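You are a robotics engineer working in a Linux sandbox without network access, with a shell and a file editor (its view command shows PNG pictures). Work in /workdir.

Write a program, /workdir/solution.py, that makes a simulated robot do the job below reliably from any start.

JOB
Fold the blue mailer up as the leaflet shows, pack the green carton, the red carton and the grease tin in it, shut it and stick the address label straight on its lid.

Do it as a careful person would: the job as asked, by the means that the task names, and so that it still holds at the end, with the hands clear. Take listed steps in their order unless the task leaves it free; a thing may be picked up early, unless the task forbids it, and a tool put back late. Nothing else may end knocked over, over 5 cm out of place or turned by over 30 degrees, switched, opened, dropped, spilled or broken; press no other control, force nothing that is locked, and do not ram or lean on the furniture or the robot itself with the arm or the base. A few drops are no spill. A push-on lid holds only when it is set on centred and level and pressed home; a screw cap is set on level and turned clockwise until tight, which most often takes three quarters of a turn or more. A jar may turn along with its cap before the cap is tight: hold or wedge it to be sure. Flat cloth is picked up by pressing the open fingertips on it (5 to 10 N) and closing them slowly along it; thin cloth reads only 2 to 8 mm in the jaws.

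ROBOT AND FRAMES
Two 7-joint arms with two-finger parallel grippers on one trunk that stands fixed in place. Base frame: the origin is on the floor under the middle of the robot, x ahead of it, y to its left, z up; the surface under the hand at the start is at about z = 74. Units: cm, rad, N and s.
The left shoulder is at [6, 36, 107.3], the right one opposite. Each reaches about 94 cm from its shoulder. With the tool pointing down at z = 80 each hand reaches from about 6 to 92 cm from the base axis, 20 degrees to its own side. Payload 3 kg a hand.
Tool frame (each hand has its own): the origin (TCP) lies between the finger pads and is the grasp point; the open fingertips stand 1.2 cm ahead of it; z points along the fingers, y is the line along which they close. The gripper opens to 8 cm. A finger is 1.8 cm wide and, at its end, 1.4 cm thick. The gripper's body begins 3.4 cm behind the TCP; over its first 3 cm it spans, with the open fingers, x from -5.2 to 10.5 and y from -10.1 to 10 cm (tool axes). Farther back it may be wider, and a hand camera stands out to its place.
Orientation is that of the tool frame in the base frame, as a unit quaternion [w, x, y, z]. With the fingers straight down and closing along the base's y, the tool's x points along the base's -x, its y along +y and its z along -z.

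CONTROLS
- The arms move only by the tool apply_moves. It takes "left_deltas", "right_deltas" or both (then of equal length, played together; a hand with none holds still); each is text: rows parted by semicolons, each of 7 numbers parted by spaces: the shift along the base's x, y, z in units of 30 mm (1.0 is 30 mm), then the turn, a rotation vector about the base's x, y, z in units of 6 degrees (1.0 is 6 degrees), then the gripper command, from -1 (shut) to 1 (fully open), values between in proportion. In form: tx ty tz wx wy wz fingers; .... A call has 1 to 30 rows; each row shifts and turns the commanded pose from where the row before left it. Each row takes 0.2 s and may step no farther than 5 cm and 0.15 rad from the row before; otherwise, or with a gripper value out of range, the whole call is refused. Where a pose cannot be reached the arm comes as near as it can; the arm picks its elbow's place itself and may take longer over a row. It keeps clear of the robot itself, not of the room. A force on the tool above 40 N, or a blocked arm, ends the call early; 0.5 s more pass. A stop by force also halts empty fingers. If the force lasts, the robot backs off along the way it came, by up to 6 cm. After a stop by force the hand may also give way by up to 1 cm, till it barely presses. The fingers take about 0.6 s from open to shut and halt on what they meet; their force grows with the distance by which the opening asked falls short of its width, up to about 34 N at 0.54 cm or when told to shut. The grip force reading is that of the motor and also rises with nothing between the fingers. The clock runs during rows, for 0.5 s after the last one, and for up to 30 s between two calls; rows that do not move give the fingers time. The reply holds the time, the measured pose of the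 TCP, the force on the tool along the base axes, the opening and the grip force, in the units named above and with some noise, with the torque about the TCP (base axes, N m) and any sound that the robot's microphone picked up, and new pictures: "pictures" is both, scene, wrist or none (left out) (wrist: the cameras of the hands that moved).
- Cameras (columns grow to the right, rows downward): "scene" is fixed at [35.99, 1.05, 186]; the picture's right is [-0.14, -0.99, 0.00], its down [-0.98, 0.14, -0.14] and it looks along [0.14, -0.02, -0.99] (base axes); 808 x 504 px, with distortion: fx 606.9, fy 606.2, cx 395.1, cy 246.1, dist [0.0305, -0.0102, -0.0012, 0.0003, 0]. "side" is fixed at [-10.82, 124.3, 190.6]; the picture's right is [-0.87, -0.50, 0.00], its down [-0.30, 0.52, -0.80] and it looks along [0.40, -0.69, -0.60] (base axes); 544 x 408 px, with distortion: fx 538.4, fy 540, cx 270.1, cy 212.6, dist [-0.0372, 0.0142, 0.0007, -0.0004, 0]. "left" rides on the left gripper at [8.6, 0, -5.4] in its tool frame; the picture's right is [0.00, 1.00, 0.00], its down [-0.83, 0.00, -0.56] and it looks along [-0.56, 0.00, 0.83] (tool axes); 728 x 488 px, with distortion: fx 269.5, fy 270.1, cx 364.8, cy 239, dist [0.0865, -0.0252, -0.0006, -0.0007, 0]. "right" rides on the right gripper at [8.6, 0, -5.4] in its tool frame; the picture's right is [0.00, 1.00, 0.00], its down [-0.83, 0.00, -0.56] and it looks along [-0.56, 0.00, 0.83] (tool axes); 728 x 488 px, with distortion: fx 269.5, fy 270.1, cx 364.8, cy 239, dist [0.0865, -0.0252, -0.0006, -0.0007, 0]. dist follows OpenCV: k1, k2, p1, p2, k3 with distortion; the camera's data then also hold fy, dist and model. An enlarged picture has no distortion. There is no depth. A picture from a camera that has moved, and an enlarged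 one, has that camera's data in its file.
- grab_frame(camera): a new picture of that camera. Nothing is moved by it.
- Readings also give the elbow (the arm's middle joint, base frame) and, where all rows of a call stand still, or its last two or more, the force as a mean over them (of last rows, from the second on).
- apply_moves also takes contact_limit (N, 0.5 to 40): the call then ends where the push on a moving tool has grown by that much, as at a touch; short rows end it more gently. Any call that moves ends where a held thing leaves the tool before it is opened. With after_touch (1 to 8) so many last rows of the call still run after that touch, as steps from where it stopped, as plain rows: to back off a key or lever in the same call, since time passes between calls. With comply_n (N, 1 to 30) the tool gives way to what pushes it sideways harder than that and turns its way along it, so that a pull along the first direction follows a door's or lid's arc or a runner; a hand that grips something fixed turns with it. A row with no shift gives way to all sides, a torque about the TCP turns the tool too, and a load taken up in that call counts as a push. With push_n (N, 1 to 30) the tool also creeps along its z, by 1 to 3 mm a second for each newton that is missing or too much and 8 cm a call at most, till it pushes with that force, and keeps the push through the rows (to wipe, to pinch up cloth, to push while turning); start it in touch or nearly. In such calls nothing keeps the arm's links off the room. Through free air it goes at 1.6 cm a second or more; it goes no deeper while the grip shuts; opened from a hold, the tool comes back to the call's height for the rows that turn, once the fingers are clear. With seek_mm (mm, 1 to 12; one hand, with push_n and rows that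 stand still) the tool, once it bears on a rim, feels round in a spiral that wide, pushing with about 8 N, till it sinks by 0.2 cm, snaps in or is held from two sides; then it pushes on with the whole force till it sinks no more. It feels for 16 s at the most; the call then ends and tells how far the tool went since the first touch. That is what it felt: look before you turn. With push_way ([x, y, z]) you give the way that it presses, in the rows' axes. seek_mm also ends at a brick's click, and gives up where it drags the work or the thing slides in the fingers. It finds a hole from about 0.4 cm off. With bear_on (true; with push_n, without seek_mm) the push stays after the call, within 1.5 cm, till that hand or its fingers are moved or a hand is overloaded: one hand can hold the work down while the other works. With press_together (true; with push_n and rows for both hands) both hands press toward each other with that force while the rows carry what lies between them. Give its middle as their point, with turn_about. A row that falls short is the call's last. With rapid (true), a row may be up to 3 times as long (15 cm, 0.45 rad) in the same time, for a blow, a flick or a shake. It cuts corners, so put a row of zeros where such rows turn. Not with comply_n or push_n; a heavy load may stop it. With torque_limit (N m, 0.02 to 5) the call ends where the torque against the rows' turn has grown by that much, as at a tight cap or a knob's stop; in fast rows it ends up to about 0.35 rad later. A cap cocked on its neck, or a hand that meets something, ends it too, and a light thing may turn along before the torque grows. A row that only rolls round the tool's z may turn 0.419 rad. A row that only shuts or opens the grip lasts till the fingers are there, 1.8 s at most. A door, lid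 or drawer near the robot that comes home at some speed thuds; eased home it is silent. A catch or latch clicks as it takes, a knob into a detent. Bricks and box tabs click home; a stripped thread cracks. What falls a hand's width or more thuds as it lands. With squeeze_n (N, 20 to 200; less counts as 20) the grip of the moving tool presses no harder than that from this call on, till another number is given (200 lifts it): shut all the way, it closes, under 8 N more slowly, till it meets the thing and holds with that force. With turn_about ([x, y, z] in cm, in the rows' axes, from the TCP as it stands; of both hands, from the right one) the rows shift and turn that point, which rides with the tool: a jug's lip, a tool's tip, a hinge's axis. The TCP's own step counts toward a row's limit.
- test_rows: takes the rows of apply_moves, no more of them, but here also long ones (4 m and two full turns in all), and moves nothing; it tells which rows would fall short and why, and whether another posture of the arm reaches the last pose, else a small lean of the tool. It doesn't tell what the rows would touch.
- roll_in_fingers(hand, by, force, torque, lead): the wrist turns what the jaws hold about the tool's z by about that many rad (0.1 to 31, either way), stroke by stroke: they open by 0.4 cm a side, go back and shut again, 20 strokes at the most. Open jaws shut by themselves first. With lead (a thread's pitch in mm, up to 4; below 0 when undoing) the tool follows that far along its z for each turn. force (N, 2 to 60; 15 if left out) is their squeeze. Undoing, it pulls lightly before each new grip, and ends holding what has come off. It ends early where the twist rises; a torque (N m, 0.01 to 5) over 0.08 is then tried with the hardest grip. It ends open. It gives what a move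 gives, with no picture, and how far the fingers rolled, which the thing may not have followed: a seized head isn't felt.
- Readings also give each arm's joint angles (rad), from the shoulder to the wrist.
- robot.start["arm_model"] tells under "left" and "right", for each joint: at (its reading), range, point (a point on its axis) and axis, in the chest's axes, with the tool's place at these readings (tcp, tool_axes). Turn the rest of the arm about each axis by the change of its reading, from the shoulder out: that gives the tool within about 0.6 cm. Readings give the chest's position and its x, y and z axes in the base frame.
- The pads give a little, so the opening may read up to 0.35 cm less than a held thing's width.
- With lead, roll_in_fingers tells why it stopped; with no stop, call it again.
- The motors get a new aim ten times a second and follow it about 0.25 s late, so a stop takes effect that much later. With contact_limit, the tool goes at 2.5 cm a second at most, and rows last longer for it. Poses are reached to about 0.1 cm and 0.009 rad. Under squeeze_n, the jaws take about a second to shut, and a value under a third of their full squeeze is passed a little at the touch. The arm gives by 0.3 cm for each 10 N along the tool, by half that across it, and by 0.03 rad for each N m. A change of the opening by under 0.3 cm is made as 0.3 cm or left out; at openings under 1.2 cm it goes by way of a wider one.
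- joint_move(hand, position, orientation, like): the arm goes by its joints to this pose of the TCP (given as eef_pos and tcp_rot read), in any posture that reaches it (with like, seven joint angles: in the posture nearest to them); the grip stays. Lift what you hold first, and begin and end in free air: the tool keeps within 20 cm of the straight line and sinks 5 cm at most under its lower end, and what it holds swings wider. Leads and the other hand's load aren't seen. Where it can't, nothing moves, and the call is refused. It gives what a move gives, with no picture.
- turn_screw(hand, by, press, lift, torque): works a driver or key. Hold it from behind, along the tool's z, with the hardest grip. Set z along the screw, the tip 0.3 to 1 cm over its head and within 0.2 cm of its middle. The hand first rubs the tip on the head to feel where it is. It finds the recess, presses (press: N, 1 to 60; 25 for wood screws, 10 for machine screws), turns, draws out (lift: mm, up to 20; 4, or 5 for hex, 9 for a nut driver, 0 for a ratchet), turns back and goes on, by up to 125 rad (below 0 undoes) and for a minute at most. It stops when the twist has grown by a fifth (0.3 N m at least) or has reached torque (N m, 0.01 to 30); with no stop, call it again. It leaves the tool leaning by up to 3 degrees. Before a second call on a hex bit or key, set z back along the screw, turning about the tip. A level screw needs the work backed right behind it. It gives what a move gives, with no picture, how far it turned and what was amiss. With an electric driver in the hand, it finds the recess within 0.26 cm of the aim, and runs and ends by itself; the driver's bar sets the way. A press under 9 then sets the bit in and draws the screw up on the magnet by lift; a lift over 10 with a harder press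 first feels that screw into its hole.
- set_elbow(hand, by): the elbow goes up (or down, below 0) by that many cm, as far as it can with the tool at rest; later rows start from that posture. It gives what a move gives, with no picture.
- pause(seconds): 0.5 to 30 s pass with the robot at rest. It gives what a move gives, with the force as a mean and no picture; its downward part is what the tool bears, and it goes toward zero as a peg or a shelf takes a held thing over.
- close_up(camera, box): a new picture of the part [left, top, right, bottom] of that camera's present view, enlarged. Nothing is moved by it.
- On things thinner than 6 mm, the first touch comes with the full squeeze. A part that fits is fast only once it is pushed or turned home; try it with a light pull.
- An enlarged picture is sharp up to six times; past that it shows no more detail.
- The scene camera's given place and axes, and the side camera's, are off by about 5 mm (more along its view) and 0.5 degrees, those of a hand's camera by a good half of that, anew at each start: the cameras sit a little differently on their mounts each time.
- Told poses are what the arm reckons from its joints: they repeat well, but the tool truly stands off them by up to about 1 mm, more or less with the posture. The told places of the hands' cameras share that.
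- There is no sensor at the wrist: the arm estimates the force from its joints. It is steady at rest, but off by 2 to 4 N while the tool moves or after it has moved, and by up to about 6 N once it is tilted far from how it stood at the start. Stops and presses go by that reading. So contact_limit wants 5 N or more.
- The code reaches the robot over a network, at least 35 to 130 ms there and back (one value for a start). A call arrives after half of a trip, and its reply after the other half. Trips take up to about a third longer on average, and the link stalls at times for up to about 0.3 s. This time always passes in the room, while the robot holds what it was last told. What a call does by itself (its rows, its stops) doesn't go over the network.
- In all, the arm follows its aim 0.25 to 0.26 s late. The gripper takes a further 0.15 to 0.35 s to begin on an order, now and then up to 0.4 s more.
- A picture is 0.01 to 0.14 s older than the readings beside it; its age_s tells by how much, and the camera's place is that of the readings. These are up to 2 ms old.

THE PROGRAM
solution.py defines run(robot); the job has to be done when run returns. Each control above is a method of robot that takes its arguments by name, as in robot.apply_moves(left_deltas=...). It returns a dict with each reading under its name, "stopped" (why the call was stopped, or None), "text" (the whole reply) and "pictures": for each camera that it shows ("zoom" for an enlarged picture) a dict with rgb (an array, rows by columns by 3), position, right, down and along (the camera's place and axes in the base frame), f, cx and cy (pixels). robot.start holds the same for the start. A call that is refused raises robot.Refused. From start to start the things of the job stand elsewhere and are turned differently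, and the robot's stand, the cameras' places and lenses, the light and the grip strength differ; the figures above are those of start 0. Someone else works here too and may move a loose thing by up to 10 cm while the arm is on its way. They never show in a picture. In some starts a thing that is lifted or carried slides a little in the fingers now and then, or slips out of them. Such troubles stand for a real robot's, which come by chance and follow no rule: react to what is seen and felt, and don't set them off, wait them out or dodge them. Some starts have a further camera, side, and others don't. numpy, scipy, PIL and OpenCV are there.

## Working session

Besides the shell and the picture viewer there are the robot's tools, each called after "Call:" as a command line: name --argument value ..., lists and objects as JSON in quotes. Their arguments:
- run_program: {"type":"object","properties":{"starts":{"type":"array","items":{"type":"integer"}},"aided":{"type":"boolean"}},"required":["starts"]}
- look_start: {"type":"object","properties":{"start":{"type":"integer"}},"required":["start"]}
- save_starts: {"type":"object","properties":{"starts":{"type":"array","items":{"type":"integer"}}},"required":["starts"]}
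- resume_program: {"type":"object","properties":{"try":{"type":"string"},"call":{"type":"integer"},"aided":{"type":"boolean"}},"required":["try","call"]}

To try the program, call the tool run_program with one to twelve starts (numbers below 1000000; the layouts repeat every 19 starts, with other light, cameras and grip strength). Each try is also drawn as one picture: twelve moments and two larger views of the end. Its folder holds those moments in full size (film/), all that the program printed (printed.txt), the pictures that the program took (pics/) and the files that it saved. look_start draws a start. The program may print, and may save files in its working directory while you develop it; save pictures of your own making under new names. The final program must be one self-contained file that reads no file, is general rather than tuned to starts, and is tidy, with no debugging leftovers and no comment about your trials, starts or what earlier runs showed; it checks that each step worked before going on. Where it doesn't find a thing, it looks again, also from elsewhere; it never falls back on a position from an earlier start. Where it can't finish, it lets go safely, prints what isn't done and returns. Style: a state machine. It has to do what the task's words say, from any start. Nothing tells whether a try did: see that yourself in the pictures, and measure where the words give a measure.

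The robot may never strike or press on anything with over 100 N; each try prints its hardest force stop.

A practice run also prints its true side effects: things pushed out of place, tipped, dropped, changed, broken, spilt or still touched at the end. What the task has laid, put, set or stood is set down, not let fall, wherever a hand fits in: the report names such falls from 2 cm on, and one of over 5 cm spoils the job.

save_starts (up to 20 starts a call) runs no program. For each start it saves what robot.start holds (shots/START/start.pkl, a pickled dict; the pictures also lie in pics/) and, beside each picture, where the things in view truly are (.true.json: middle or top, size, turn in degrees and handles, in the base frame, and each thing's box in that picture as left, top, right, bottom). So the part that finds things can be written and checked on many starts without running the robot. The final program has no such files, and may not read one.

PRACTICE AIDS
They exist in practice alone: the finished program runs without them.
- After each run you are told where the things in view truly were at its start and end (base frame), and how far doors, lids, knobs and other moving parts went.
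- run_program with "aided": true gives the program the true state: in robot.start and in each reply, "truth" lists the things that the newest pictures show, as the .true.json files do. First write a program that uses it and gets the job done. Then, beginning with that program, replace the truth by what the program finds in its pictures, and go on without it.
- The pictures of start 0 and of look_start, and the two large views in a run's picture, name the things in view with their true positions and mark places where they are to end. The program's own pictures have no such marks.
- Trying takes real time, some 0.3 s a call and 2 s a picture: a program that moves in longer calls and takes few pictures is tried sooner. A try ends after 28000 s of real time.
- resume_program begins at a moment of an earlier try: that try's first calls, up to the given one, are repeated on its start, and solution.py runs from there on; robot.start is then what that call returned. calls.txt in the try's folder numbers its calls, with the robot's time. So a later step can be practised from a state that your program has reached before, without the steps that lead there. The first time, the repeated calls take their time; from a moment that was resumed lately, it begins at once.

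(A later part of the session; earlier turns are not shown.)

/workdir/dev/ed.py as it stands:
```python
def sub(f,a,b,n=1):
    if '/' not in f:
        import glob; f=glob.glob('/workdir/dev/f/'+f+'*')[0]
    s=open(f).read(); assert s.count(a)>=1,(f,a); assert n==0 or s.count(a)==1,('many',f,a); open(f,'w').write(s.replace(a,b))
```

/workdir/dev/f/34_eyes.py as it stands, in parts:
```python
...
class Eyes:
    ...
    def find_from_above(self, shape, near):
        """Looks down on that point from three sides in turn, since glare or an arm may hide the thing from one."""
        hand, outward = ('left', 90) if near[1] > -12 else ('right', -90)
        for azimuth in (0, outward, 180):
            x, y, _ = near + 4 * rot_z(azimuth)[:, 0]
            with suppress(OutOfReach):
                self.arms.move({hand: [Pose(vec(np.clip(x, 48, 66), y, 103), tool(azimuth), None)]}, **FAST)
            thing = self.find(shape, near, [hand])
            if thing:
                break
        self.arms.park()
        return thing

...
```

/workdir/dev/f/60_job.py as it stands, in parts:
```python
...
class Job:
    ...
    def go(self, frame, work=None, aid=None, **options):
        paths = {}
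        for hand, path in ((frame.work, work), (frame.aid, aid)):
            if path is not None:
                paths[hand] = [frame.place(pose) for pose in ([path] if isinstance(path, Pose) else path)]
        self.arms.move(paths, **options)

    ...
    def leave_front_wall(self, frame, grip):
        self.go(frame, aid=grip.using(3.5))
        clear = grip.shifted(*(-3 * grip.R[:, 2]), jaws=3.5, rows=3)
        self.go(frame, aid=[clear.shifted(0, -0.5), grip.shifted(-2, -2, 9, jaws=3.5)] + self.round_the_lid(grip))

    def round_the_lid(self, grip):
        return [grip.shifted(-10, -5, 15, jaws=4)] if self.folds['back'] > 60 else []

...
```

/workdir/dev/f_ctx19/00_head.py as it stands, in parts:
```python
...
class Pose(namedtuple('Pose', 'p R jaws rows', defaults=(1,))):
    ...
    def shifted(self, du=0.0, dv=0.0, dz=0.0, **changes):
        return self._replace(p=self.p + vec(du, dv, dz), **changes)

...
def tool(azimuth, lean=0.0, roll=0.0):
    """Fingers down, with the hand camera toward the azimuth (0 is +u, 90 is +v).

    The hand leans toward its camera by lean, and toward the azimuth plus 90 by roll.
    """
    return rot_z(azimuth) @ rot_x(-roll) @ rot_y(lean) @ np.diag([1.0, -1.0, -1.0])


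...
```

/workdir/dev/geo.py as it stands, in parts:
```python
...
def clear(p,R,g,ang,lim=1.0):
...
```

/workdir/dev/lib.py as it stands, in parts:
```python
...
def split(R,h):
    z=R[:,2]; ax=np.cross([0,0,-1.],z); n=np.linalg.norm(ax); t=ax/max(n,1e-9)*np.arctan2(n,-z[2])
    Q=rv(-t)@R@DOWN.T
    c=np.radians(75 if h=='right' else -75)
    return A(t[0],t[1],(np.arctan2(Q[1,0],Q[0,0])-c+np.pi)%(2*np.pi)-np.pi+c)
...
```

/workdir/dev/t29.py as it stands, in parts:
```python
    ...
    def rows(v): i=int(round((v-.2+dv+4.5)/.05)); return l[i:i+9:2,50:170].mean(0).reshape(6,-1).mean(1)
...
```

```bash
cd /workdir; grep -h "leant" runs/126_start2[34]/log.txt | cut -c1-260; for r in $(ls -d runs/1[0-4]*_start* ); do [ -f $r/log.txt ] || continue; s=${r##*start}; l=$(grep -n "^#.* back_wall:" $r/log.txt | grep "o7.9\|o8.0" | head -2 | sed 's/.*| l//' | tr '\n' '|' | cut -c1-90); [ -n "$l" ] && echo "$((s%19)) $r $l"; done | sort -n | awk '$1==11||$1==3||$1==1||$1==0||$1==4' | cut -c1-150; grep -n "def hold_down" -A14 dev/f/50_moves.py; grep -n "def behind_tuck" -A14 dev/f/50_moves.py; ls runs/146_start11/pics | sed -n 40,70p | tr '\n' ' '; ls runs/146_start11/film
```

```text
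#291 t=554 topple:1726 | l e0.40 F-1,0,0 o0.00 el25,19  the left forearm leant on something, up to 20 N
#292 t=556 topple:1727 | l e2.69 F-1,1,0 o0.00 el25,20 stopped in row 7 (left hand): the arm was blocked (forearm on something outside); the commanded the left forearm leant on something, up to 42 N hardest press of base, trunk or arm so far: 42 N
#293 t=563 topple:1729 | l e0.10 F0,2,-1 o0.00 el18,26  the left forearm leant on something, up to 13 N hardest press of base, trunk or arm so far: 42 N
#304 t=574 topple:1726 | l e0.52 F0,0,1 o0.00 el25,19  the left forearm leant on something, up to 25 N hardest press of base, trunk or arm so far: 42 N
#305 t=575 topple:1726 | l e0.27 F1,0,1 o0.00 el25,19  the left forearm leant on something, up to 25 N hardest press of base, trunk or arm so far: 42 N
#306 t=579 topple:1727 | l e0.42 F-1,-1,-1 o0.00 el25,19 stopped in row 20 (left hand): the force on the tool changed by as much as was asked; the comma the left forearm leant on something, up to 13 N hardest press of base, trunk or arm so far: 42 N
#307 t=586 topple:1729 | l e0.21 F1,1,-2 o0.00 el18,25  the left forearm leant on something, up to 6 N hardest press of base, trunk or arm so far: 42 N
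#327 t=608 topple:1727 | l e0.33 F-1,2,2 o0.00 el26,19 stopped in row 21 (left hand): the force on the tool changed by as much as was asked; the comma the left forearm leant on something, up to 5 N hardest press of base, trunk or arm so far: 42 N
#328 t=615 topple:1729 | l e0.09 F0,1,0 o0.00 el19,25  the left forearm leant on something, up to 5 N hardest press of base, trunk or arm so far: 42 N
#350 t=634 pick:1707 | l e0.07 F0,1,1 o6.17 el25,19  the left forearm leant on something, up to 6 N hardest press of base, trunk or arm so far: 42 N
#404 t=675 pick:1707 | l e1.88 F2,0,2 o6.16 el30,24 stopped in row 3 (left hand): the arm was blocked (forearm on something outside); the commanded the left forearm leant on something, up to 34 N hardest press of base, trunk or arm so far: 31 N
#405 t=676 withdraw:1980 | l e0.09 F3,0,0 o7.94 el30,24  the left forearm leant on something, up to 5 N hardest press of base, trunk or arm so far: 31 N
#422 t=692 pick:1707 | l e1.30 F3,-2,-1 o6.16 el31,25 stopped in row 3 (left hand): the arm was blocked (forearm on something outside); the commanded the left forearm leant on something, up to 41 N hardest press of base, trunk or arm so far: 39 N
0 runs/105_start19  e0.54 F-1,4,11 o8.00 el26,33 | e0.83 F-4,4,19 o8.00 el26,33 |
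0 runs/110_start19  e0.52 F-2,2,15 o8.00 el27,35 | e0.80 F-4,2,23 o8.00 el27,35 |
0 runs/125_start19  e0.52 F-3,3,15 o8.00 el26,33 | e0.80 F-5,3,23 o8.00 el26,33 |
0 runs/126_start19  e0.52 F-2,4,14 o8.00 el26,33 | e0.81 F-4,4,22 o8.00 el26,33 |
1 runs/110_start20  e0.53 F-4,0,14 o7.99 el25,29 | e0.81 F-8,4,23 o7.99 el25,29 |
1 runs/125_start20  e0.50 F-2,2,14 o7.99 el25,28 | e0.78 F-6,7,23 o7.99 el25,28 |
1 runs/126_start20  e0.51 F-5,7,17 o7.99 el25,30 | e0.79 F-7,8,25 o7.99 el25,30 |
3 runs/105_start22  e0.50 F-3,3,15 o7.98 el26,32 | e0.80 F-5,4,23 o7.98 el26,32 |
3 runs/120_start41  e0.53 F-3,2,15 o8.00 el26,34 | e0.83 F-5,3,24 o8.00 el26,34 |
3 runs/125_start22  e0.50 F-2,2,15 o7.98 el26,34 | e0.78 F-4,3,24 o7.98 el26,33 |
3 runs/146_start3  e0.54 F-3,4,13 o7.98 el26,34 | e0.84 F-6,5,22 o7.98 el26,34 |
4 runs/120_start42  e0.53 F-5,3,13 o8.00 el27,30 | e0.81 F-7,4,21 o8.00 el27,30 |
4 runs/126_start23  e0.56 F-3,3,16 o7.99 el28,32 | e0.85 F-4,4,22 o7.99 el28,32 |
4 runs/131_start80  e0.52 F-4,1,11 o8.01 el27,32 | e0.80 F-6,1,19 o8.01 el27,32 |
11 runs/110_start30  e0.51 F-5,3,15 o8.00 el27,38 | e0.80 F-6,6,23 o8.00 el27,38 |
11 runs/146_start11  e0.52 F-1,2,17 o7.99 el18,15 | e0.80 F-3,2,26 o7.99 el18,15 |
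10:def hold_down(u, v, azimuth, lean, roll=0.0, jaws=8.0, depth=0.45):
11-    """The hover, the way down and the way up of a hand that pins flat card to the table."""
12-    R, toward = tool(azimuth, lean, roll), vec(cos(azimuth), sin(azimuth), 0)
13-    touch = tips_at((u, v, 0.15 + FINGER * sin(roll)), R, jaws, corner=(0.85, 0, TIP))
14-    down = ease_down(touch, depth + 0.15)
15-    down[-1] = down[-1].shifted(*(-0.25 * (depth + 0.15) * toward))      # the leaning hand gives sideways
16-    return touch.shifted(dz=12), down, [touch.shifted(dz=0.5, rows=3), touch.shifted(dz=12)]
17-
18-
19-def front_wall_path(angle):
20-    """Shut fingers get under the front wall, which stands at that angle, and fold it well past upright."""
21-    def under_edge(fold, reach, rows=3, back=0.0):
22-        edge = (6.5, -HALF_DEPTH - WALL * cos(fold) - back, WALL * sin(fold))
23-        return tips_at(edge, tool(-90, 17), 0, rows, corner=(-0.87, 0, TIP - reach))
24-
57:def behind_tuck(back, lever=4.0, rows=2, gap=0.0):
58-    """Shut fingers behind the tuck flap, which hold the back wall and the lid at that angle."""
59-    folds = {'back': back, 'lid': np.interp(back, (40, 80), (0, 12)), 'tuck': 3}
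60-    return touching('tuck', folds, tool(0, 18), 0, 4, lever, rows, gap, (1, -1))
61-
62-
63-def on_back_ear(ear, back, rows=2, gap=0.0):
64-    """One open finger behind the back ear. The push also raises a back wall that leans."""
65-    azimuth, outward, forward, along, lever, raised = (
66-        np.interp(ear, (0, 20, 35, 50, 65, 90, 120, 140), column) for column in (
67-            (-5, -30, -52, -75, -92, -103, -108, -108), (28, 26, 21, 15, 10, 6, 2, 0),
68-            (3, 10, 12, 12, 12, 14, 16, 18), (8.8, 8.8, 9.2, 9.6, 9.8, 10, 10, 10),
69-            (4, 4, 4, 4, 3.9, 3.8, 3.8, 3.8), (2, 9, 10, 10, 8, 3, -1, -4)))
70-    folds = {'back': back + raised * (back < 85), 'right back ear': ear}
71-    return touching('right back ear', folds, leaning(azimuth, outward, forward), 8, along, lever, rows, gap)
038_zoom.png 039_left.json 039_left.png 040_right.json 040_right.png 043_zoom.json 043_zoom.png 044_left.json 044_left.png 045_right.json 045_right.png 057_zoom.json 057_zoom.png 058_left.json 058_left.png 059_right.json 059_right.png 061_zoom.json 061_zoom.png 062_left.json 062_left.png 063_right.json 063_right.png 091_zoom.json 091_zoom.png 092_left.json 092_left.png 093_right.json 093_right.png 096_zoom.json 096_zoom.png 00_0s.png
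01_43s.png
02_82s.png
03_133s.png
04_199s.png
05_257s.png
06_361s.png
07_453s.png
08_625s.png
09_858s.png
10_953s.png
11_1073s.png
```

```bash
cd /workdir; for r in $(ls -d runs/1[0-4]*_start* ); do [ -f $r/log.txt ] || continue; s=${r##*start}; l=$(grep -B3 -m1 "^#.* back_wall:.*o\(7.9\|8.0\)" $r/log.txt | grep -o "l e.* el[-0-9,]*" | sed 's/.*el//' | tr '\n' ' '); m=$(grep "LOOK approach.*back_wall" $r/log.txt | head -1 | grep -o "\[[^]]*\]"); [ -n "$l" ] && echo "$((s%19)) ${r#runs/} $m $l"; done | sort -t'[' -k2 -n | cut -c1-110 | head -40; python3 - <<'E'
import json
for r in ('146_start11','110_start30'):
  for l in open(f'/workdir/runs/{r}/rows.jsonl'):
    d=json.loads(l)
    if d['h']=='left' and 'back_wall' in d['w'] and d['n']<70: print(d['n'],d['w'][:30],d['q'],d['P'][-1][:3])
E
```

```text
1 125_start20 [44.03, -3.55, -90.21] 21,24 10,29 25,28 
1 110_start20 [44.04, -3.51, -90.13] 22,25 11,29 25,29 
1 126_start20 [44.04, -3.54, -89.91] 23,25 10,29 25,30 
11 146_start11 [45.88, 1.43, -90.04] 25,32 5,26 18,15 
3 105_start22 [46.45, 2.97, -90.13] 22,27 10,31 26,32 
3 125_start22 [46.49, 3.02, -89.99] 22,29 9,31 26,34 
11 110_start30 [46.59, 1.53, -89.91] 25,32 8,28 27,38 
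3 146_start3 [46.97, 2.94, -89.77] 23,30 10,30 26,34 
3 120_start41 [46.98, 3.17, -89.44] 22,29 9,31 26,34 
0 125_start19 [48.38, 3.09, -89.92] 22,28 11,31 26,33 
0 105_start19 [48.43, 3.02, -89.87] 23,28 11,31 26,33 
0 110_start19 [48.45, 3.0, -89.97] 24,30 11,30 27,35 
0 126_start19 [48.46, 2.91, -89.75] 23,28 11,30 26,33 
17 105_start36 [48.9, 6.56, -89.55] 21,28 10,32 26,34 
17 141_start93 [48.96, 6.62, -89.9] 23,31 10,31 26,36 
5 126_start24 [48.98, 3.0, -89.89] 23,28 11,31 27,33 
17 120_start55 [49.0, 6.49, -90.26] 22,28 10,32 26,34 
5 146_start100 [49.04, 3.05, -89.78] 23,28 11,31 26,33 
5 125_start24 [49.05, 3.04, -89.82] 23,29 11,31 27,33 
5 120_start43 [49.1, 3.02, -90.03] 23,29 11,31 27,34 
7 146_start102 [49.37, 6.16, -89.69] 21,27 11,32 26,32 
7 110_start26 [49.38, 6.08, -89.98] 21,28 11,31 26,32 
7 105_start26 [49.41, 5.98, -90.11] 25,35 9,28 27,40 
7 125_start26 [49.41, 5.99, -89.9] 21,27 11,32 26,32 
9 139_start85 [49.48, 1.9, -90.25] 22,27 12,31 26,31 
9 136_start85 [49.5, 1.85, -90.21] 23,27 12,30 26,31 
9 120_start47 [49.52, 2.05, -89.58] 22,26 12,30 26,30 
14 104_start33 [49.92, 2.53, -90.08] 23,27 12,30 26,32 
13 139_start89 [50.08, -3.99, -89.51] 23,25 14,29 26,27 
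12 125_start31 [50.15, -6.52, -94.06] 23,23 15,28 26,26 
12 126_start31 [50.32, -6.5, -94.69] 23,23 15,28 27,26 
6 146_start6 [50.36, 2.81, -90.52] 24,31 12,31 27,35 
4 131_start80 [50.37, -2.03, -89.57] 25,28 14,30 27,32 
8 125_start27 [50.38, 2.9, -90.11] 22,26 12,31 26,31 
12 136_start88 [50.4, -6.48, -93.22] 24,25 16,28 27,28 
15 104_start34 [50.41, -4.63, -80.64] 19,20 13,27 23,23 
14 120_start52 [50.42, 3.06, -89.96] 23,27 12,31 27,32 
2 110_start21 [50.42, -5.49, -89.58] 24,25 15,28 27,28 
15 120_start53 [50.43, -4.66, -80.36] 20,20 13,27 23,23 
8 120_start46 [50.43, 2.89, -89.97] 22,26 12,31 26,30 
49 approach:1430<take_front_wall: [-0.721, -0.063, 0.552, 2.117, 0.443, 1.182, -1.929] [38.86, 7.94, 88.64]
53 take_front_wall:1452<back_wall [-0.344, -0.023, 1.121, 2.705, 0.988, 0.264, -1.742] [39.84, 7.93, 79.64]
56 start_back_crease:1587<back_wa [-0.131, 0.454, 0.833, 2.662, 0.681, -0.133, -1.665] [54.37, 7.92, 88.93]
58 start_back_crease:1591<back_wa [-0.093, 0.738, 0.503, 1.649, 0.318, 1.496, -1.138] [45.69, 7.93, 87.02]
60 back_wall:1565 [-0.127, 0.325, 0.604, 2.297, 0.44, 0.84, -1.365] [39.84, 7.93, 79.64]
62 leave_front_wall:1458<back_wal [-0.12, 0.45, 0.827, 2.662, 0.682, -0.129, -1.663] [39.84, 7.93, 79.64]
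63 leave_front_wall:1460<back_wal [-0.12, 0.45, 0.827, 2.662, 0.681, -0.129, -1.663] [37.84, 9.93, 88.64]
64 back_wall:1572 [-0.595, -0.236, 1.374, 2.728, 1.253, 0.442, -1.93] [45.89, 21.18, 75.11]
65 back_wall:1572 [-1.868, -0.607, 2.363, 2.477, 1.417, 0.559, -2.32] [45.89, 21.13, 74.81]
49 approach:1288<take_front_wall: [-0.757, -0.059, 0.588, 2.114, 0.443, 1.189, -1.936] [39.63, 8.03, 88.64]
53 take_front_wall:1308<back_wall [-0.323, -0.002, 1.066, 2.69, 0.906, 0.286, -1.689] [40.64, 8.02, 79.64]
56 start_back_crease:1443<back_wa [-0.12, 0.442, 0.789, 2.644, 0.604, -0.072, -1.606] [55.14, 8.05, 88.85]
58 start_back_crease:1447<back_wa [-0.099, 0.784, 0.515, 1.59, 0.295, 1.538, -1.117] [46.48, 8.03, 86.97]
60 back_wall:1421 [-0.15, 0.358, 0.616, 2.264, 0.41, 0.862, -1.344] [40.64, 8.02, 79.64]
62 leave_front_wall:1314<back_wal [-0.126, 0.44, 0.794, 2.646, 0.602, -0.073, -1.607] [40.64, 8.02, 79.64]
63 leave_front_wall:1316<back_wal [-0.126, 0.44, 0.794, 2.646, 0.602, -0.073, -1.607] [38.64, 10.02, 88.64]
64 back_wall:1428 [-0.56, -0.141, 1.3, 2.717, 1.117, 0.394, -1.857] [46.56, 21.28, 75.11]
65 back_wall:1428 [-0.269, 0.487, 0.449, 2.583, -0.377, 0.098, -1.068] [46.56, 21.23, 74.81]
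69 back_wall:1434 [-0.26, 0.487, 0.443, 2.581, -0.379, 0.099, -1.065] [46.56, 21.42, 87.56]
```

```bash
cd /workdir/dev; grep -n "leave_front_wall\|round_the_lid" f/60_job.py; grep -n "def shifted" -A6 f/00_head.py; python3 - <<'E'
from ed import sub
sub('60','''        clear = grip.shifted(*(-3 * grip.R[:, 2]), jaws=3.5, rows=3)
        self.go(frame, aid=[clear.shifted(0, -0.5), grip.shifted(-2, -2, 9, jaws=3.5)] + self.round_the_lid(grip))
''','''        clear, detour = grip.shifted(*(-3 * grip.R[:, 2]), jaws=3.5, rows=3), self.round_the_lid(grip)
        R = grip.R if detour else tool(-90)                     # upright, the wrist keeps farther from the shoulder
        self.go(frame, aid=[clear.shifted(0, -0.5), grip.shifted(-2, -2, 9, jaws=3.5, R=R)] + detour)
''')
E
cd ..; python3 dev/res.py runs/146_start11 48 STOP=side_wall
```

```text
104:        frame = self.approach(side, aid=self.round_the_lid(grip) + [tipped(grip.shifted(0, -1, 9, jaws=4), floor)])
110:    def leave_front_wall(self, frame, grip):
113:        self.go(frame, aid=[clear.shifted(0, -0.5), grip.shifted(-2, -2, 9, jaws=3.5)] + self.round_the_lid(grip))
115:    def round_the_lid(self, grip):
207:        self.leave_front_wall(goal, grip)
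223:        self.leave_front_wall(frame, grip)
274:        self.leave_front_wall(frame, grip)
81:    def shifted(self, du=0.0, dv=0.0, dz=0.0, **changes):
82-        return self._replace(p=self.p + vec(du, dv, dz), **changes)
83-
84-    def turned(self, Q, about):
85-        return self._replace(p=vec(*about) + Q @ (self.p - about), R=Q @ self.R)
86-
87-    def using(self, jaws, rows=1):
back_wall 48 [45.9, 1.43, -90.08]
```

Call:
resume_program --try "runs/146_start11" --call 48

```text
start 11: the program ran to its end; ended at 185 s after 28 calls; force stops 0; side effects: none; picture: runs/147_start11/film.png
truly, at the start (base frame, cm): blue mailer middle [38.0, 4.2, 74.1], turned -73.0 degrees; green carton middle [48.3, 34.0, 75.6], turned -94.0 degrees; blue mailer inside top [38.4, 4.3, 74.3], turned -73.0 degrees; red carton middle [40.5, 34.6, 75.6], turned -94.0 degrees; grease tin middle [32.9, 35.2, 75.6], turned -94.0 degrees; address label middle [47.4, -32.6, 81.5], turned -116.0 degrees; blue mailer right back ear middle [50.2, -4.6, 74.1], turned to 0.0 degrees (shut 90.0, open 0.0); order board middle [40.3, 34.6, 74.4], turned -94.0 degrees; blue mailer right lid wing middle [58.6, -1.2, 74.1], turned to 0.0 degrees (shut 90.0, open 0.0); blue mailer right wall top middle [43.1, -12.1, 74.1], turned to 0.0 degrees (shut 90.0, open 0.0); blue mailer right inner wall middle [44.2, -15.7, 74.1], turned to 0.0 degrees (shut 90.0, open 0.0); blue mailer right outer wall middle [42.0, -8.5, 74.1], turned to -0.0 degrees (shut 90.0, open 0.0); blue mailer left back ear middle [43.0, 18.3, 74.1], turned to 0.0 degrees (shut 90.0, open 0.0); blue mailer left inner wall middle [31.8, 24.0, 74.1], turned to 0.0 degrees (shut 90.0, open 0.0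); blue mailer left lid wing middle [51.9, 20.3, 74.1], turned to 0.0 degrees (shut 90.0, open 0.0); blue mailer left wall top middle [32.9, 20.5, 74.1], turned to 0.0 degrees (shut 90.0, open 0.0)
truly, at the end (base frame, cm): blue mailer middle [45.7, 1.3, 74.1], turned -91.0 degrees; green carton middle [48.3, 34.0, 75.6], turned -94.0 degrees; blue mailer inside top [46.1, 1.3, 74.3], turned -91.0 degrees; red carton middle [40.5, 34.6, 75.6], turned -94.0 degrees; grease tin middle [32.9, 35.2, 75.6], turned -94.0 degrees; address label middle [47.4, -32.6, 81.5], turned -116.0 degrees; label feeder middle [51.2, -34.5, 77.7], turned -116.0 degrees; blue mailer left lid wing middle [53.8, 12.5, 86.3], turned to 0.0 degrees (shut 90.0, open 0.0); blue mailer right lid wing middle [53.5, -10.0, 86.3], turned to 1.2 degrees (shut 90.0, open 0.0); orange towel middle [59.7, 56.0, 75.9], its own corners [[56.8, 51.2, 74.3], [51.1, 59.6, 74.3], [54.7, 60.9, 78.0], [72.1, 47.6, 74.3]], 36% lying open; teal swim shirt middle [63.7, -57.9, 77.2], its own corners (two of the hem, then the upper outer ends) [[71.6, -57.4, 74.1], [64.4, -58.3, 74.1], [58.8, -48.1, 74.1], [69.2, -65.6, 74.1]], the middle of its top edge [55.3, -55.7, 74.5], 21% lying open; order board middle [40.3, 34.6, 74.4], turned -94.0 degrees; blue mailer tuck flap middle [55.1, 1.2, 94.8], turned to 1.5 degrees (shut 90.0, open 0.0); blue mailer left inner wall middle [45.9, 22.2, 74.1], turned to 0.5 degrees (shut 90.0, open 0.0); blue mailer left back ear middle [52.1, 13.3, 77.4], turned to -1.2 degrees (shut 90.0, open 0.0); blue mailer right inner wall middle [45.4, -19.5, 74.2], turned to -0.0 degrees (shut 90.0, open 0.0)
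truly, parts that move: blue mailer right back ear turns from 90 (shut) to 0 (open) degrees: 0 at the start, 0 to 1.4 on the way, 1.4 at the end; blue mailer right lid wing turns from 90 (shut) to 0 (open) degrees: 0 at the start, 0 to 1.3 on the way, 1.2 at the end; blue mailer right wall top turns from 90 (shut) to 0 (open) degrees: 0 at the start, 0 to 0 on the way, 0 at the end; blue mailer right inner wall turns from 90 (shut) to 0 (open) degrees: 0 at the start, 0 to 0 on the way, -0 at the end; blue mailer right outer wall turns from 90 (shut) to 0 (open) degrees: -0 at the start, -0 to 2 on the way, 0.6 at the end; blue mailer left back ear turns from 90 (shut) to 0 (open) degrees: 0 at the start, -2.9 to 0 on the way, -1.2 at the end; blue mailer left inner wall turns from 90 (shut) to 0 (open) degrees: 0 at the start, 0 to 0.6 on the way, 0.5 at the end; blue mailer left lid wing turns from 90 (shut) to 0 (open) degrees: 0 at the start, 0 to 0 on the way, 0 at the end
Not done: fold the mailer, pack the green carton, pack the red carton, pack the grease tin, shut the lid, stick the label
```

```bash
cd /workdir; python3 - <<'E'
import json,glob,re,collections
for l in open('/workdir/runs/147_start11/rows.jsonl'):
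    d=json.loads(l)
    if d['h']=='left' and 'back_wall' in d['w']: print(d['n'],d['w'][:30],d['q'],d['P'][-1][:3])
A=collections.defaultdict(list)
for r in sorted(glob.glob('/workdir/runs/1[2-4]*/rows.jsonl')):
    last={}
    for l in open(r):
        d=json.loads(l); h=d['h']; q=d['q']; s=1 if h=='left' else -1
        if h in last and q[1]<-0.2:
            A[(h,re.sub(r':\d+','',last[h]))].append((round(q[1],2),round(s*q[0],2),round(s*q[2],2),r.split('/')[3]))
        last[h]=d['w']
for k,v in sorted(A.items(),key=lambda kv:min(kv[1])): print(k,len(v),sorted(v)[:2])
E
```

```text
2 approach:1430<take_front_wall: [-0.721, -0.063, 0.552, 2.117, 0.443, 1.182, -1.929] [38.86, 7.94, 88.64]
6 take_front_wall:1452<back_wall [-0.321, -0.023, 1.1, 2.704, 1.002, 0.265, -1.758] [39.85, 7.93, 79.64]
9 start_back_crease:1588<back_wa [-0.138, 0.459, 0.845, 2.656, 0.723, -0.133, -1.709] [54.39, 7.91, 88.93]
11 start_back_crease:1592<back_wa [-0.082, 0.737, 0.489, 1.648, 0.328, 1.497, -1.148] [45.7, 7.92, 87.02]
13 back_wall:1566 [-0.11, 0.321, 0.588, 2.299, 0.45, 0.836, -1.379] [39.85, 7.93, 79.64]
15 leave_front_wall:1458<back_wal [-0.145, 0.461, 0.853, 2.656, 0.726, -0.134, -1.714] [39.85, 7.93, 79.64]
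16 leave_front_wall:1461<back_wal [-0.122, 0.454, 0.838, 2.656, 0.73, -0.134, -1.709] [37.85, 9.93, 88.64]
17 back_wall:1573 [0.271, -0.047, 0.422, 2.691, 0.031, 0.489, 0.661] [45.91, 21.24, 75.56]
18 back_wall:1573 [0.096, 0.421, 0.281, 2.587, 0.581, 0.101, -1.798] [45.91, 21.12, 74.81]
22 back_wall:1579 [0.108, 0.422, 0.271, 2.585, 0.572, 0.103, -1.787] [45.91, 21.31, 87.56]
23 stand_back:1422<back_wall:1580 [0.152, 0.014, 0.194, 2.672, 0.414, 0.426, -1.599] [58.0, 38.0, 108.0]
('right', 'move_box<make_room<pick') 4 [(-1.72, 0.67, -1.25, '126_start24'), (-0.96, 0.23, -0.91, '126_start23')]
('right', 'front_wall') 26 [(-1.4, 0.41, -2.1, '126_start20'), (-1.36, 0.45, -2.1, '125_start20')]
('right', 'stick_label') 8 [(-1.05, -2.04, 1.45, '146_start102'), (-0.96, -2.73, 2.02, '146_start102')]
('right', 'approach<approach<front_wall') 3 [(-1.03, -0.09, -1.68, '126_start20'), (-0.98, -0.07, -1.67, '125_start20')]
('left', 'front_wall') 28 [(-0.98, -0.27, 1.03, '146_start11'), (-0.73, -1.13, 2.26, '131_start80')]
('right', 'approach<stick_label') 4 [(-0.84, -2.71, 1.98, '146_start102'), (-0.81, -2.68, 2.0, '131_start80')]
('left', 'withdraw<recover') 80 [(-0.79, 0.26, -0.27, '142_start93'), (-0.77, -0.13, 0.12, '142_start93')]
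('right', 'take_label') 19 [(-0.77, -1.65, 1.95, '146_start102'), (-0.76, -1.65, 1.95, '146_start102')]
('left', 'back_wall') 2 [(-0.61, -1.87, 2.36, '146_start11'), (-0.61, -1.86, 2.36, '146_start11')]
('right', 'leave_front_wall<side_wall') 4 [(-0.52, 0.41, -0.79, '126_start20'), (-0.42, 0.13, -0.49, '125_start20')]
('left', 'topple<pick') 2 [(-0.5, -0.13, 0.13, '142_start93'), (-0.5, 0.17, -0.23, '142_start93')]
('left', 'drag<make_room<pick') 4 [(-0.5, -0.09, 0.14, '142_start93'), (-0.39, -0.1, 0.1, '142_start93')]
('left', 'pick') 31 [(-0.49, 0.78, -0.84, '146_start3'), (-0.45, 0.77, -0.72, '146_start11')]
('left', 'hover_over<take_up') 6 [(-0.46, 0.47, -0.65, '146_start3'), (-0.45, 0.2, -0.21, '146_start11')]
('left', 'hover_over<pick') 27 [(-0.43, -0.45, 0.44, '125_start22'), (-0.42, 0.27, -0.41, '120_start41')]
('right', 'withdraw<recover') 3 [(-0.43, -0.44, 0.12, '146_start11'), (-0.36, -0.56, 0.19, '120_start55')]
('right', 'approach<front_wall') 1 [(-0.42, 0.43, -1.91, '146_start3')]
('left', 'approach<front_wall') 4 [(-0.36, -0.07, 1.57, '146_start11'), (-0.3, -0.72, 1.99, '131_start80')]
('left', 'leave_front_wall<side_wall') 21 [(-0.32, -0.26, 0.46, '125_start20'), (-0.32, -0.26, 0.46, '126_start20')]
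('left', 'approach<approach<front_wall') 3 [(-0.3, -0.47, 1.75, '126_start19'), (-0.3, -0.46, 1.74, '125_start19')]
('left', 'approach<take_front_wall<square_up') 4 [(-0.3, 0.35, 0.57, '146_start3'), (-0.28, 0.35, 0.54, '120_start41')]
('left', 'approach<approach<take_front_wall<square_up') 3 [(-0.29, 0.37, 0.54, '125_start22'), (-0.21, 0.26, 0.48, '125_start24')]
('left', 'lock_side<side_wall') 1 [(-0.27, 1.6, -1.16, '126_start20')]
('left', 'withdraw') 1 [(-0.26, 0.09, -0.03, '144_start93')]
('left', 'take_up') 2 [(-0.25, 0.51, -0.69, '146_start3'), (-0.24, 0.25, -0.26, '146_start11')]
('left', 'leave_front_wall<back_wall') 1 [(-0.24, -0.59, 1.37, '146_start11')]
('left', 'move_box<centre') 2 [(-0.24, -0.3, 0.8, '125_start20'), (-0.24, -0.3, 0.8, '126_start20')]
('right', 'crease_tuck') 3 [(-0.24, 0.37, -0.79, '120_start50'), (-0.21, 0.32, -0.77, '120_start56')]
('right', 'wing') 3 [(-0.23, 0.29, -0.71, '120_start50'), (-0.2, -0.27, -0.04, '125_start31')]
```

```bash
cd /workdir; grep -n "def wall_grip" -A10 dev/f/50_moves.py; grep -n "def leaning" -A8 dev/f/00_head.py; sed -n 178,210p dev/f/60_job.py
```

```text
40:def wall_grip(front, u, lean, height=5.5):
41-    """The pose in which the aid hand pinches the front wall from above."""
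42-    return Pose(on_panel('front', {'front': front}, u, -HALF_DEPTH - height, CARD / 2),
43-                rot_x(90 - front) @ tool(180, lean), 0)
44-
45-
46-def tipped(pose, angle):
47-    """The pose swung up with the floor about the back crease."""
48-    return pose.turned(rot_x(-angle), (0, HALF_DEPTH, CARD / 2))
49-
50-
99:def leaning(azimuth, outward, forward):
100-    """Like tool, but leaning toward +u and toward -v."""
101-    return rot((forward, outward, 0)) @ tool(azimuth)
102-
103-
104-def tips_at(point, R, jaws, rows=1, corner=(0, 0, TIP)):
105-    """The pose that puts this corner of the fingers (tool axes) at the point."""
106-    return Pose(vec(*point) - R @ corner, R, jaws, rows)
107-
        return 'overhang'

    def front_wall(self):
        """One hand pins the floor while the other gets under the front wall and folds it over."""
        if self.folds['front'] > 78:
            return 'square_up'
        if self.folds['front'] < 25 and self.overhang_lacking() >= 0.8:
            return 'overhang'
        self.expect(front=87.0, **{end + ' front ear': -12.0 for end in END.values()})
        hover, down, up = hold_down(-2.5, 1.9, 90, 22)
        fold, back = front_wall_path(self.folds['front'])
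        frame = self.approach(self.near_side(), tips_at((6.5, -15.5, 9), tool(-90, 12), 0), hover)
        self.go(frame, aid=down)
        self.go(frame, fold)
        self.arms.wait(15)
        self.go(frame, back)
        self.go(frame, [tips_at((15, -3.5, 10), tool(-80), 0), tips_at((21, 1, 17), tool(-45), 0)], up)
        self.stand_back()
        return 'front_wall'

    def square_up(self):
        """Sets the blank square, where the back wall can be worked on."""
        if self.folds['back'] > 62 and not self.folds['floor']:
            return 'side_wall'
        goal = self.bench.place_for('back wall', self.near_side())
        if self.mailer.offset_from(goal) < 2.0 + self.folds['floor'] / 10:
            return 'back_wall'
        self.expect('floor', 'back', 'front')
        frame, grip = self.take_front_wall(goal.side, -3, 0)
        self.carry(frame, grip, goal, 3.5)
        self.leave_front_wall(goal, grip)
        self.stand_back()
        return 'square_up'
```

```bash
cd /workdir/dev; sed -i 's/R = grip.R if detour else tool(-90) /R = grip.R if detour else tool(180) /' f/60_job.py; sed -n 110,115p f/60_job.py; cd ..; python3 dev/res.py runs/146_start11 48 STOP=side_wall
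```

```text
    def leave_front_wall(self, frame, grip):
        self.go(frame, aid=grip.using(3.5))
        clear, detour = grip.shifted(*(-3 * grip.R[:, 2]), jaws=3.5, rows=3), self.round_the_lid(grip)
        R = grip.R if detour else tool(180)                     # upright, the wrist keeps farther from the shoulder
        self.go(frame, aid=[clear.shifted(0, -0.5), grip.shifted(-2, -2, 9, jaws=3.5, R=R)] + detour)

back_wall 48 [45.9, 1.43, -90.08]
```

Call:
resume_program --try "runs/146_start11" --call 48

```text
start 11: the program ran to its end; ended at 182 s after 28 calls; force stops 0; side effects: none; picture: runs/148_start11/film.png
truly, at the start (base frame, cm): blue mailer middle [38.0, 4.2, 74.1], turned -73.0 degrees; green carton middle [48.3, 34.0, 75.6], turned -94.0 degrees; blue mailer inside top [38.4, 4.3, 74.3], turned -73.0 degrees; red carton middle [40.5, 34.6, 75.6], turned -94.0 degrees; grease tin middle [32.9, 35.2, 75.6], turned -94.0 degrees; address label middle [47.4, -32.6, 81.5], turned -116.0 degrees; blue mailer right back ear middle [50.2, -4.6, 74.1], turned to 0.0 degrees (shut 90.0, open 0.0); order board middle [40.3, 34.6, 74.4], turned -94.0 degrees; blue mailer right lid wing middle [58.6, -1.2, 74.1], turned to 0.0 degrees (shut 90.0, open 0.0); blue mailer right wall top middle [43.1, -12.1, 74.1], turned to 0.0 degrees (shut 90.0, open 0.0); blue mailer right inner wall middle [44.2, -15.7, 74.1], turned to 0.0 degrees (shut 90.0, open 0.0); blue mailer right outer wall middle [42.0, -8.5, 74.1], turned to -0.0 degrees (shut 90.0, open 0.0); blue mailer left back ear middle [43.0, 18.3, 74.1], turned to 0.0 degrees (shut 90.0, open 0.0); blue mailer left inner wall middle [31.8, 24.0, 74.1], turned to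 0.0 degrees (shut 90.0, open 0.0); blue mailer left lid wing middle [51.9, 20.3, 74.1], turned to 0.0 degrees (shut 90.0, open 0.0); blue mailer left wall top middle [32.9, 20.5, 74.1], turned to 0.0 degrees (shut 90.0, open 0.0)
truly, at the end (base frame, cm): blue mailer middle [45.6, 1.4, 74.1], turned -91.0 degrees; green carton middle [48.3, 34.0, 75.6], turned -94.0 degrees; blue mailer inside top [46.0, 1.4, 74.3], turned -91.0 degrees; red carton middle [40.5, 34.6, 75.6], turned -94.0 degrees; grease tin middle [32.9, 35.2, 75.6], turned -94.0 degrees; address label middle [47.4, -32.6, 81.5], turned -116.0 degrees; label feeder middle [51.2, -34.5, 77.7], turned -116.0 degrees; blue mailer left lid wing middle [53.8, 12.6, 86.3], turned to 0.1 degrees (shut 90.0, open 0.0); blue mailer right lid wing middle [53.5, -9.9, 86.3], turned to 1.0 degrees (shut 90.0, open 0.0); orange towel middle [59.7, 56.0, 75.9], its own corners [[56.8, 51.2, 74.3], [51.1, 59.6, 74.3], [54.7, 60.9, 78.0], [72.1, 47.6, 74.3]], 36% lying open; teal swim shirt middle [63.7, -57.9, 77.2], its own corners (two of the hem, then the upper outer ends) [[71.6, -57.4, 74.1], [64.4, -58.3, 74.1], [58.8, -48.1, 74.1], [69.2, -65.6, 74.1]], the middle of its top edge [55.3, -55.7, 74.5], 21% lying open; order board middle [40.3, 34.6, 74.4], turned -94.0 degrees; blue mailer tuck flap middle [55.1, 1.3, 94.8], turned to 1.5 degrees (shut 90.0, open 0.0); blue mailer left inner wall middle [45.9, 22.3, 74.2], turned to 0.5 degrees (shut 90.0, open 0.0); blue mailer left back ear middle [52.2, 13.4, 77.4], turned to -1.2 degrees (shut 90.0, open 0.0); blue mailer right inner wall middle [45.3, -19.4, 74.2], turned to -0.0 degrees (shut 90.0, open 0.0)
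truly, parts that move: blue mailer right back ear turns from 90 (shut) to 0 (open) degrees: 0 at the start, 0 to 1.2 on the way, 1.2 at the end; blue mailer right lid wing turns from 90 (shut) to 0 (open) degrees: 0 at the start, 0 to 1 on the way, 1 at the end; blue mailer right wall top turns from 90 (shut) to 0 (open) degrees: 0 at the start, 0 to 0 on the way, 0 at the end; blue mailer right inner wall turns from 90 (shut) to 0 (open) degrees: 0 at the start, 0 to 0 on the way, -0 at the end; blue mailer right outer wall turns from 90 (shut) to 0 (open) degrees: -0 at the start, -0 to 1.4 on the way, 0.6 at the end; blue mailer left back ear turns from 90 (shut) to 0 (open) degrees: 0 at the start, -2.6 to 0 on the way, -1.2 at the end; blue mailer left inner wall turns from 90 (shut) to 0 (open) degrees: 0 at the start, 0 to 0.6 on the way, 0.5 at the end; blue mailer left lid wing turns from 90 (shut) to 0 (open) degrees: 0 at the start, 0 to 0.1 on the way, 0.1 at the end
Not done: fold the mailer, pack the green carton, pack the red carton, pack the grease tin, shut the lid, stick the label
```

```bash
cd /workdir; python3 - <<'E'
import json,glob,re,collections
for l in open('/workdir/runs/148_start11/rows.jsonl'):
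    d=json.loads(l)
    if d['h']=='left' and 'back_wall' in d['w'] and d['n']>14: print(d['n'],d['w'][:30],d['q'],d['P'][-1][:3])
E
grep "back_wall" runs/148_start11/log.txt | grep "^#" | tail -9 | cut -c1-150; grep "pick:\|take_label\|label_on_lid" runs/146_start3/log.txt | grep "^#" | cut -c1-120 | head -24
```

```text
15 leave_front_wall:1458<back_wal [-0.134, 0.452, 0.841, 2.658, 0.705, -0.124, -1.691] [39.86, 7.93, 79.64]
16 leave_front_wall:1461<back_wal [-0.138, 0.452, 0.841, 2.658, 0.705, -0.124, -1.691] [37.86, 9.93, 88.64]
17 back_wall:1573 [0.183, -0.049, 0.51, 2.691, 0.061, 0.49, -0.932] [45.93, 21.17, 75.11]
18 back_wall:1573 [0.038, 0.428, 0.316, 2.597, 0.431, 0.089, -1.682] [45.93, 21.12, 74.81]
22 back_wall:1579 [0.044, 0.428, 0.311, 2.595, 0.428, 0.089, -1.679] [45.93, 21.31, 87.56]
23 stand_back:1422<back_wall:1580 [0.021, 0.017, 0.325, 2.669, 0.4, 0.428, -1.593] [58.0, 38.0, 108.0]
#13 t=137 back_wall:1566 | l e0.16 F1,1,2 o0.29 el25,32 
#14 t=140 back_wall:1569 | r e0.04 F2,1,-1 o0.00 el29,-24 
#17 t=149 back_wall:1573 | l e0.51 F-3,4,14 o8.01 el26,32 
#18 t=151 back_wall:1573 | l e0.79 F-5,5,23 o8.01 el26,32 
#19 t=156 back_wall:1574 | r e0.06 F2,-2,2 o0.00 el10,-30 
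#21 t=176 back_wall:1577 | r e0.04 F2,1,-2 o0.00 el20,-28 
#22 t=178 back_wall:1579 | l e0.08 F1,0,1 o8.01 el14,33 | r e0.08 F0,0,-1 o0.00 el12,-34 
#178 t=415 pick:1713 | l e0.18 F1,0,0 o3.36 el3,36 
#181 t=418 pick:1713 | l e0.11 F0,-2,-2 o3.36 el4,34 
#184 t=422 pick:1713 | l e0.13 F0,0,-1 o3.36 el4,31 
#187 t=426 pick:1713 | l e0.13 F0,-2,-1 o3.36 el12,36 | r e0.04 F0,1,-2 o4.55 el12,-37 
#213 t=462 pick:1713 | l e0.14 F0,-1,0 o5.63 el23,25 
#216 t=466 pick:1713 | l e0.10 F-1,0,-2 o5.63 el18,27 
#219 t=470 pick:1713 | l e0.15 F0,0,0 o5.63 el17,26 
#222 t=474 pick:1713 | l e0.10 F0,-1,0 o5.63 el12,37 | r e0.08 F0,1,0 o4.55 el12,-37 
#226 t=478 pick:1713 | l e0.17 F-1,-1,0 o5.63 el3,41 
#229 t=482 pick:1713 | l e0.09 F0,-1,-1 o5.63 el3,39 
#232 t=486 pick:1713 | l e0.07 F0,0,-1 o5.63 el3,36 
#235 t=490 pick:1713 | l e0.14 F0,0,0 o5.63 el12,37 | r e0.08 F0,1,-1 o4.55 el12,-37 
#261 t=526 pick:1713 | l e0.07 F0,2,-1 o5.63 el20,25 
#264 t=530 pick:1713 | l e0.11 F0,-2,0 o5.63 el16,28 
#267 t=534 pick:1713 | l e0.17 F-1,0,0 o5.63 el14,27 
#270 t=537 pick:1713 | l e0.10 F0,-2,-1 o5.63 el11,39 | r e0.09 F0,0,0 o4.55 el12,-37 
#274 t=541 pick:1713 | l e0.13 F2,-1,0 o5.63 el3,47 
#277 t=544 pick:1713 | l e0.12 F0,-1,0 o5.63 el3,42 
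#280 t=548 pick:1713 | l e0.16 F1,0,0 o5.63 el3,39 
#283 t=552 pick:1713 | l e0.12 F-1,0,-1 o5.63 el12,38 | r e0.09 F-1,1,-1 o4.55 el12,-37 
#284 t=552 pick:1713 | l e0.14 F-1,-1,-2 o5.63 el12,38 | r e0.08 F-1,1,-1 o4.55 el12,-37 
#288 t=556 pick:1713 | l e0.15 F0,0,0 o5.63 el20,28 | r e0.13 F-1,0,1 o4.55 el21,-32 
#291 t=559 pick:1713 | l e0.12 F0,-1,-1 o5.63 el12,38 | r e0.07 F-1,0,1 o4.55 el12,-37 
#318 t=605 pick:1713 | l e0.05 F0,0,-1 o5.56 el22,27 
```

```bash
cd /workdir/dev; sed -i 's/np.clip(x, 48, 66)/np.clip(x, 50, 66)/' f/34_eyes.py; ./mk.sh; cd ..; awk 'length>120' solution.py; diff solution.py dev/final5.py; cp solution.py dev/final6.py
```

```text
415,419d414
< def unveiled(tint, light):
<     """A tint as it would be without the glare that lightens and pales it."""
<     return tint * (1 + 2.2 * np.maximum(light + 0.1, 0))
< 
< 
424,426c419,420
< GREEN = Colour(lambda blue, green, light: ramp(unveiled(green, light), 0.05, 0.3)
<                * ramp(blue - 1.2 * green, 0.6, 0.3), (-1, 1, 0))
< RED = Colour(lambda blue, green, light: ramp(unveiled(-green, light), 0.08, 0.3), (1, -1, 0))
---
> GREEN = Colour(lambda blue, green, light: ramp(green, 0.05, 0.35) * ramp(blue - 1.2 * green, 0.6, 0.3), (-1, 1, 0))
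> RED = Colour(lambda blue, green, light: ramp(-green, 0.08, 0.3), (1, -1, 0))
1043,1051c1037,1039
<         """Looks down on that point from three sides in turn, since glare or an arm may hide the thing from one."""
<         hand, outward = ('left', 90) if near[1] > -12 else ('right', -90)
<         for azimuth in (0, outward, 180):
<             x, y, _ = near + 4 * rot_z(azimuth)[:, 0]
<             with suppress(OutOfReach):
<                 self.arms.move({hand: [Pose(vec(np.clip(x, 50, 66), y, 103), tool(azimuth), None)]}, **FAST)
<             thing = self.find(shape, near, [hand])
<             if thing:
<                 break
---
>         hand = 'left' if near[1] > -12 else 'right'
>         self.arms.move({hand: [Pose(vec(np.clip(near[0] + 4, 50, 66), near[1], 103), tool(0), None)]}, **FAST)
>         views = self.views_of(near, 14, [hand])
1053c1041
<         return thing
---
>         return shape.find(views, around(near, 16))
1459,1461c1447,1448
<         clear, detour = grip.shifted(*(-3 * grip.R[:, 2]), jaws=3.5, rows=3), self.round_the_lid(grip)
<         R = grip.R if detour else tool(180)                     # upright, the wrist keeps farther from the shoulder
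<         self.go(frame, aid=[clear.shifted(0, -0.5), grip.shifted(-2, -2, 9, jaws=3.5, R=R)] + detour)
---
>         clear = grip.shifted(*(-3 * grip.R[:, 2]), jaws=3.5, rows=3)
>         self.go(frame, aid=[clear.shifted(0, -0.5), grip.shifted(-2, -2, 9, jaws=3.5)] + self.round_the_lid(grip))
1776c1763
<             good = self.eyes.find(GOODS[name], top, ['left']) or height > 6 and good    # glare may hide it from afar
---
>             good = self.eyes.find(GOODS[name], top, ['left'])
```

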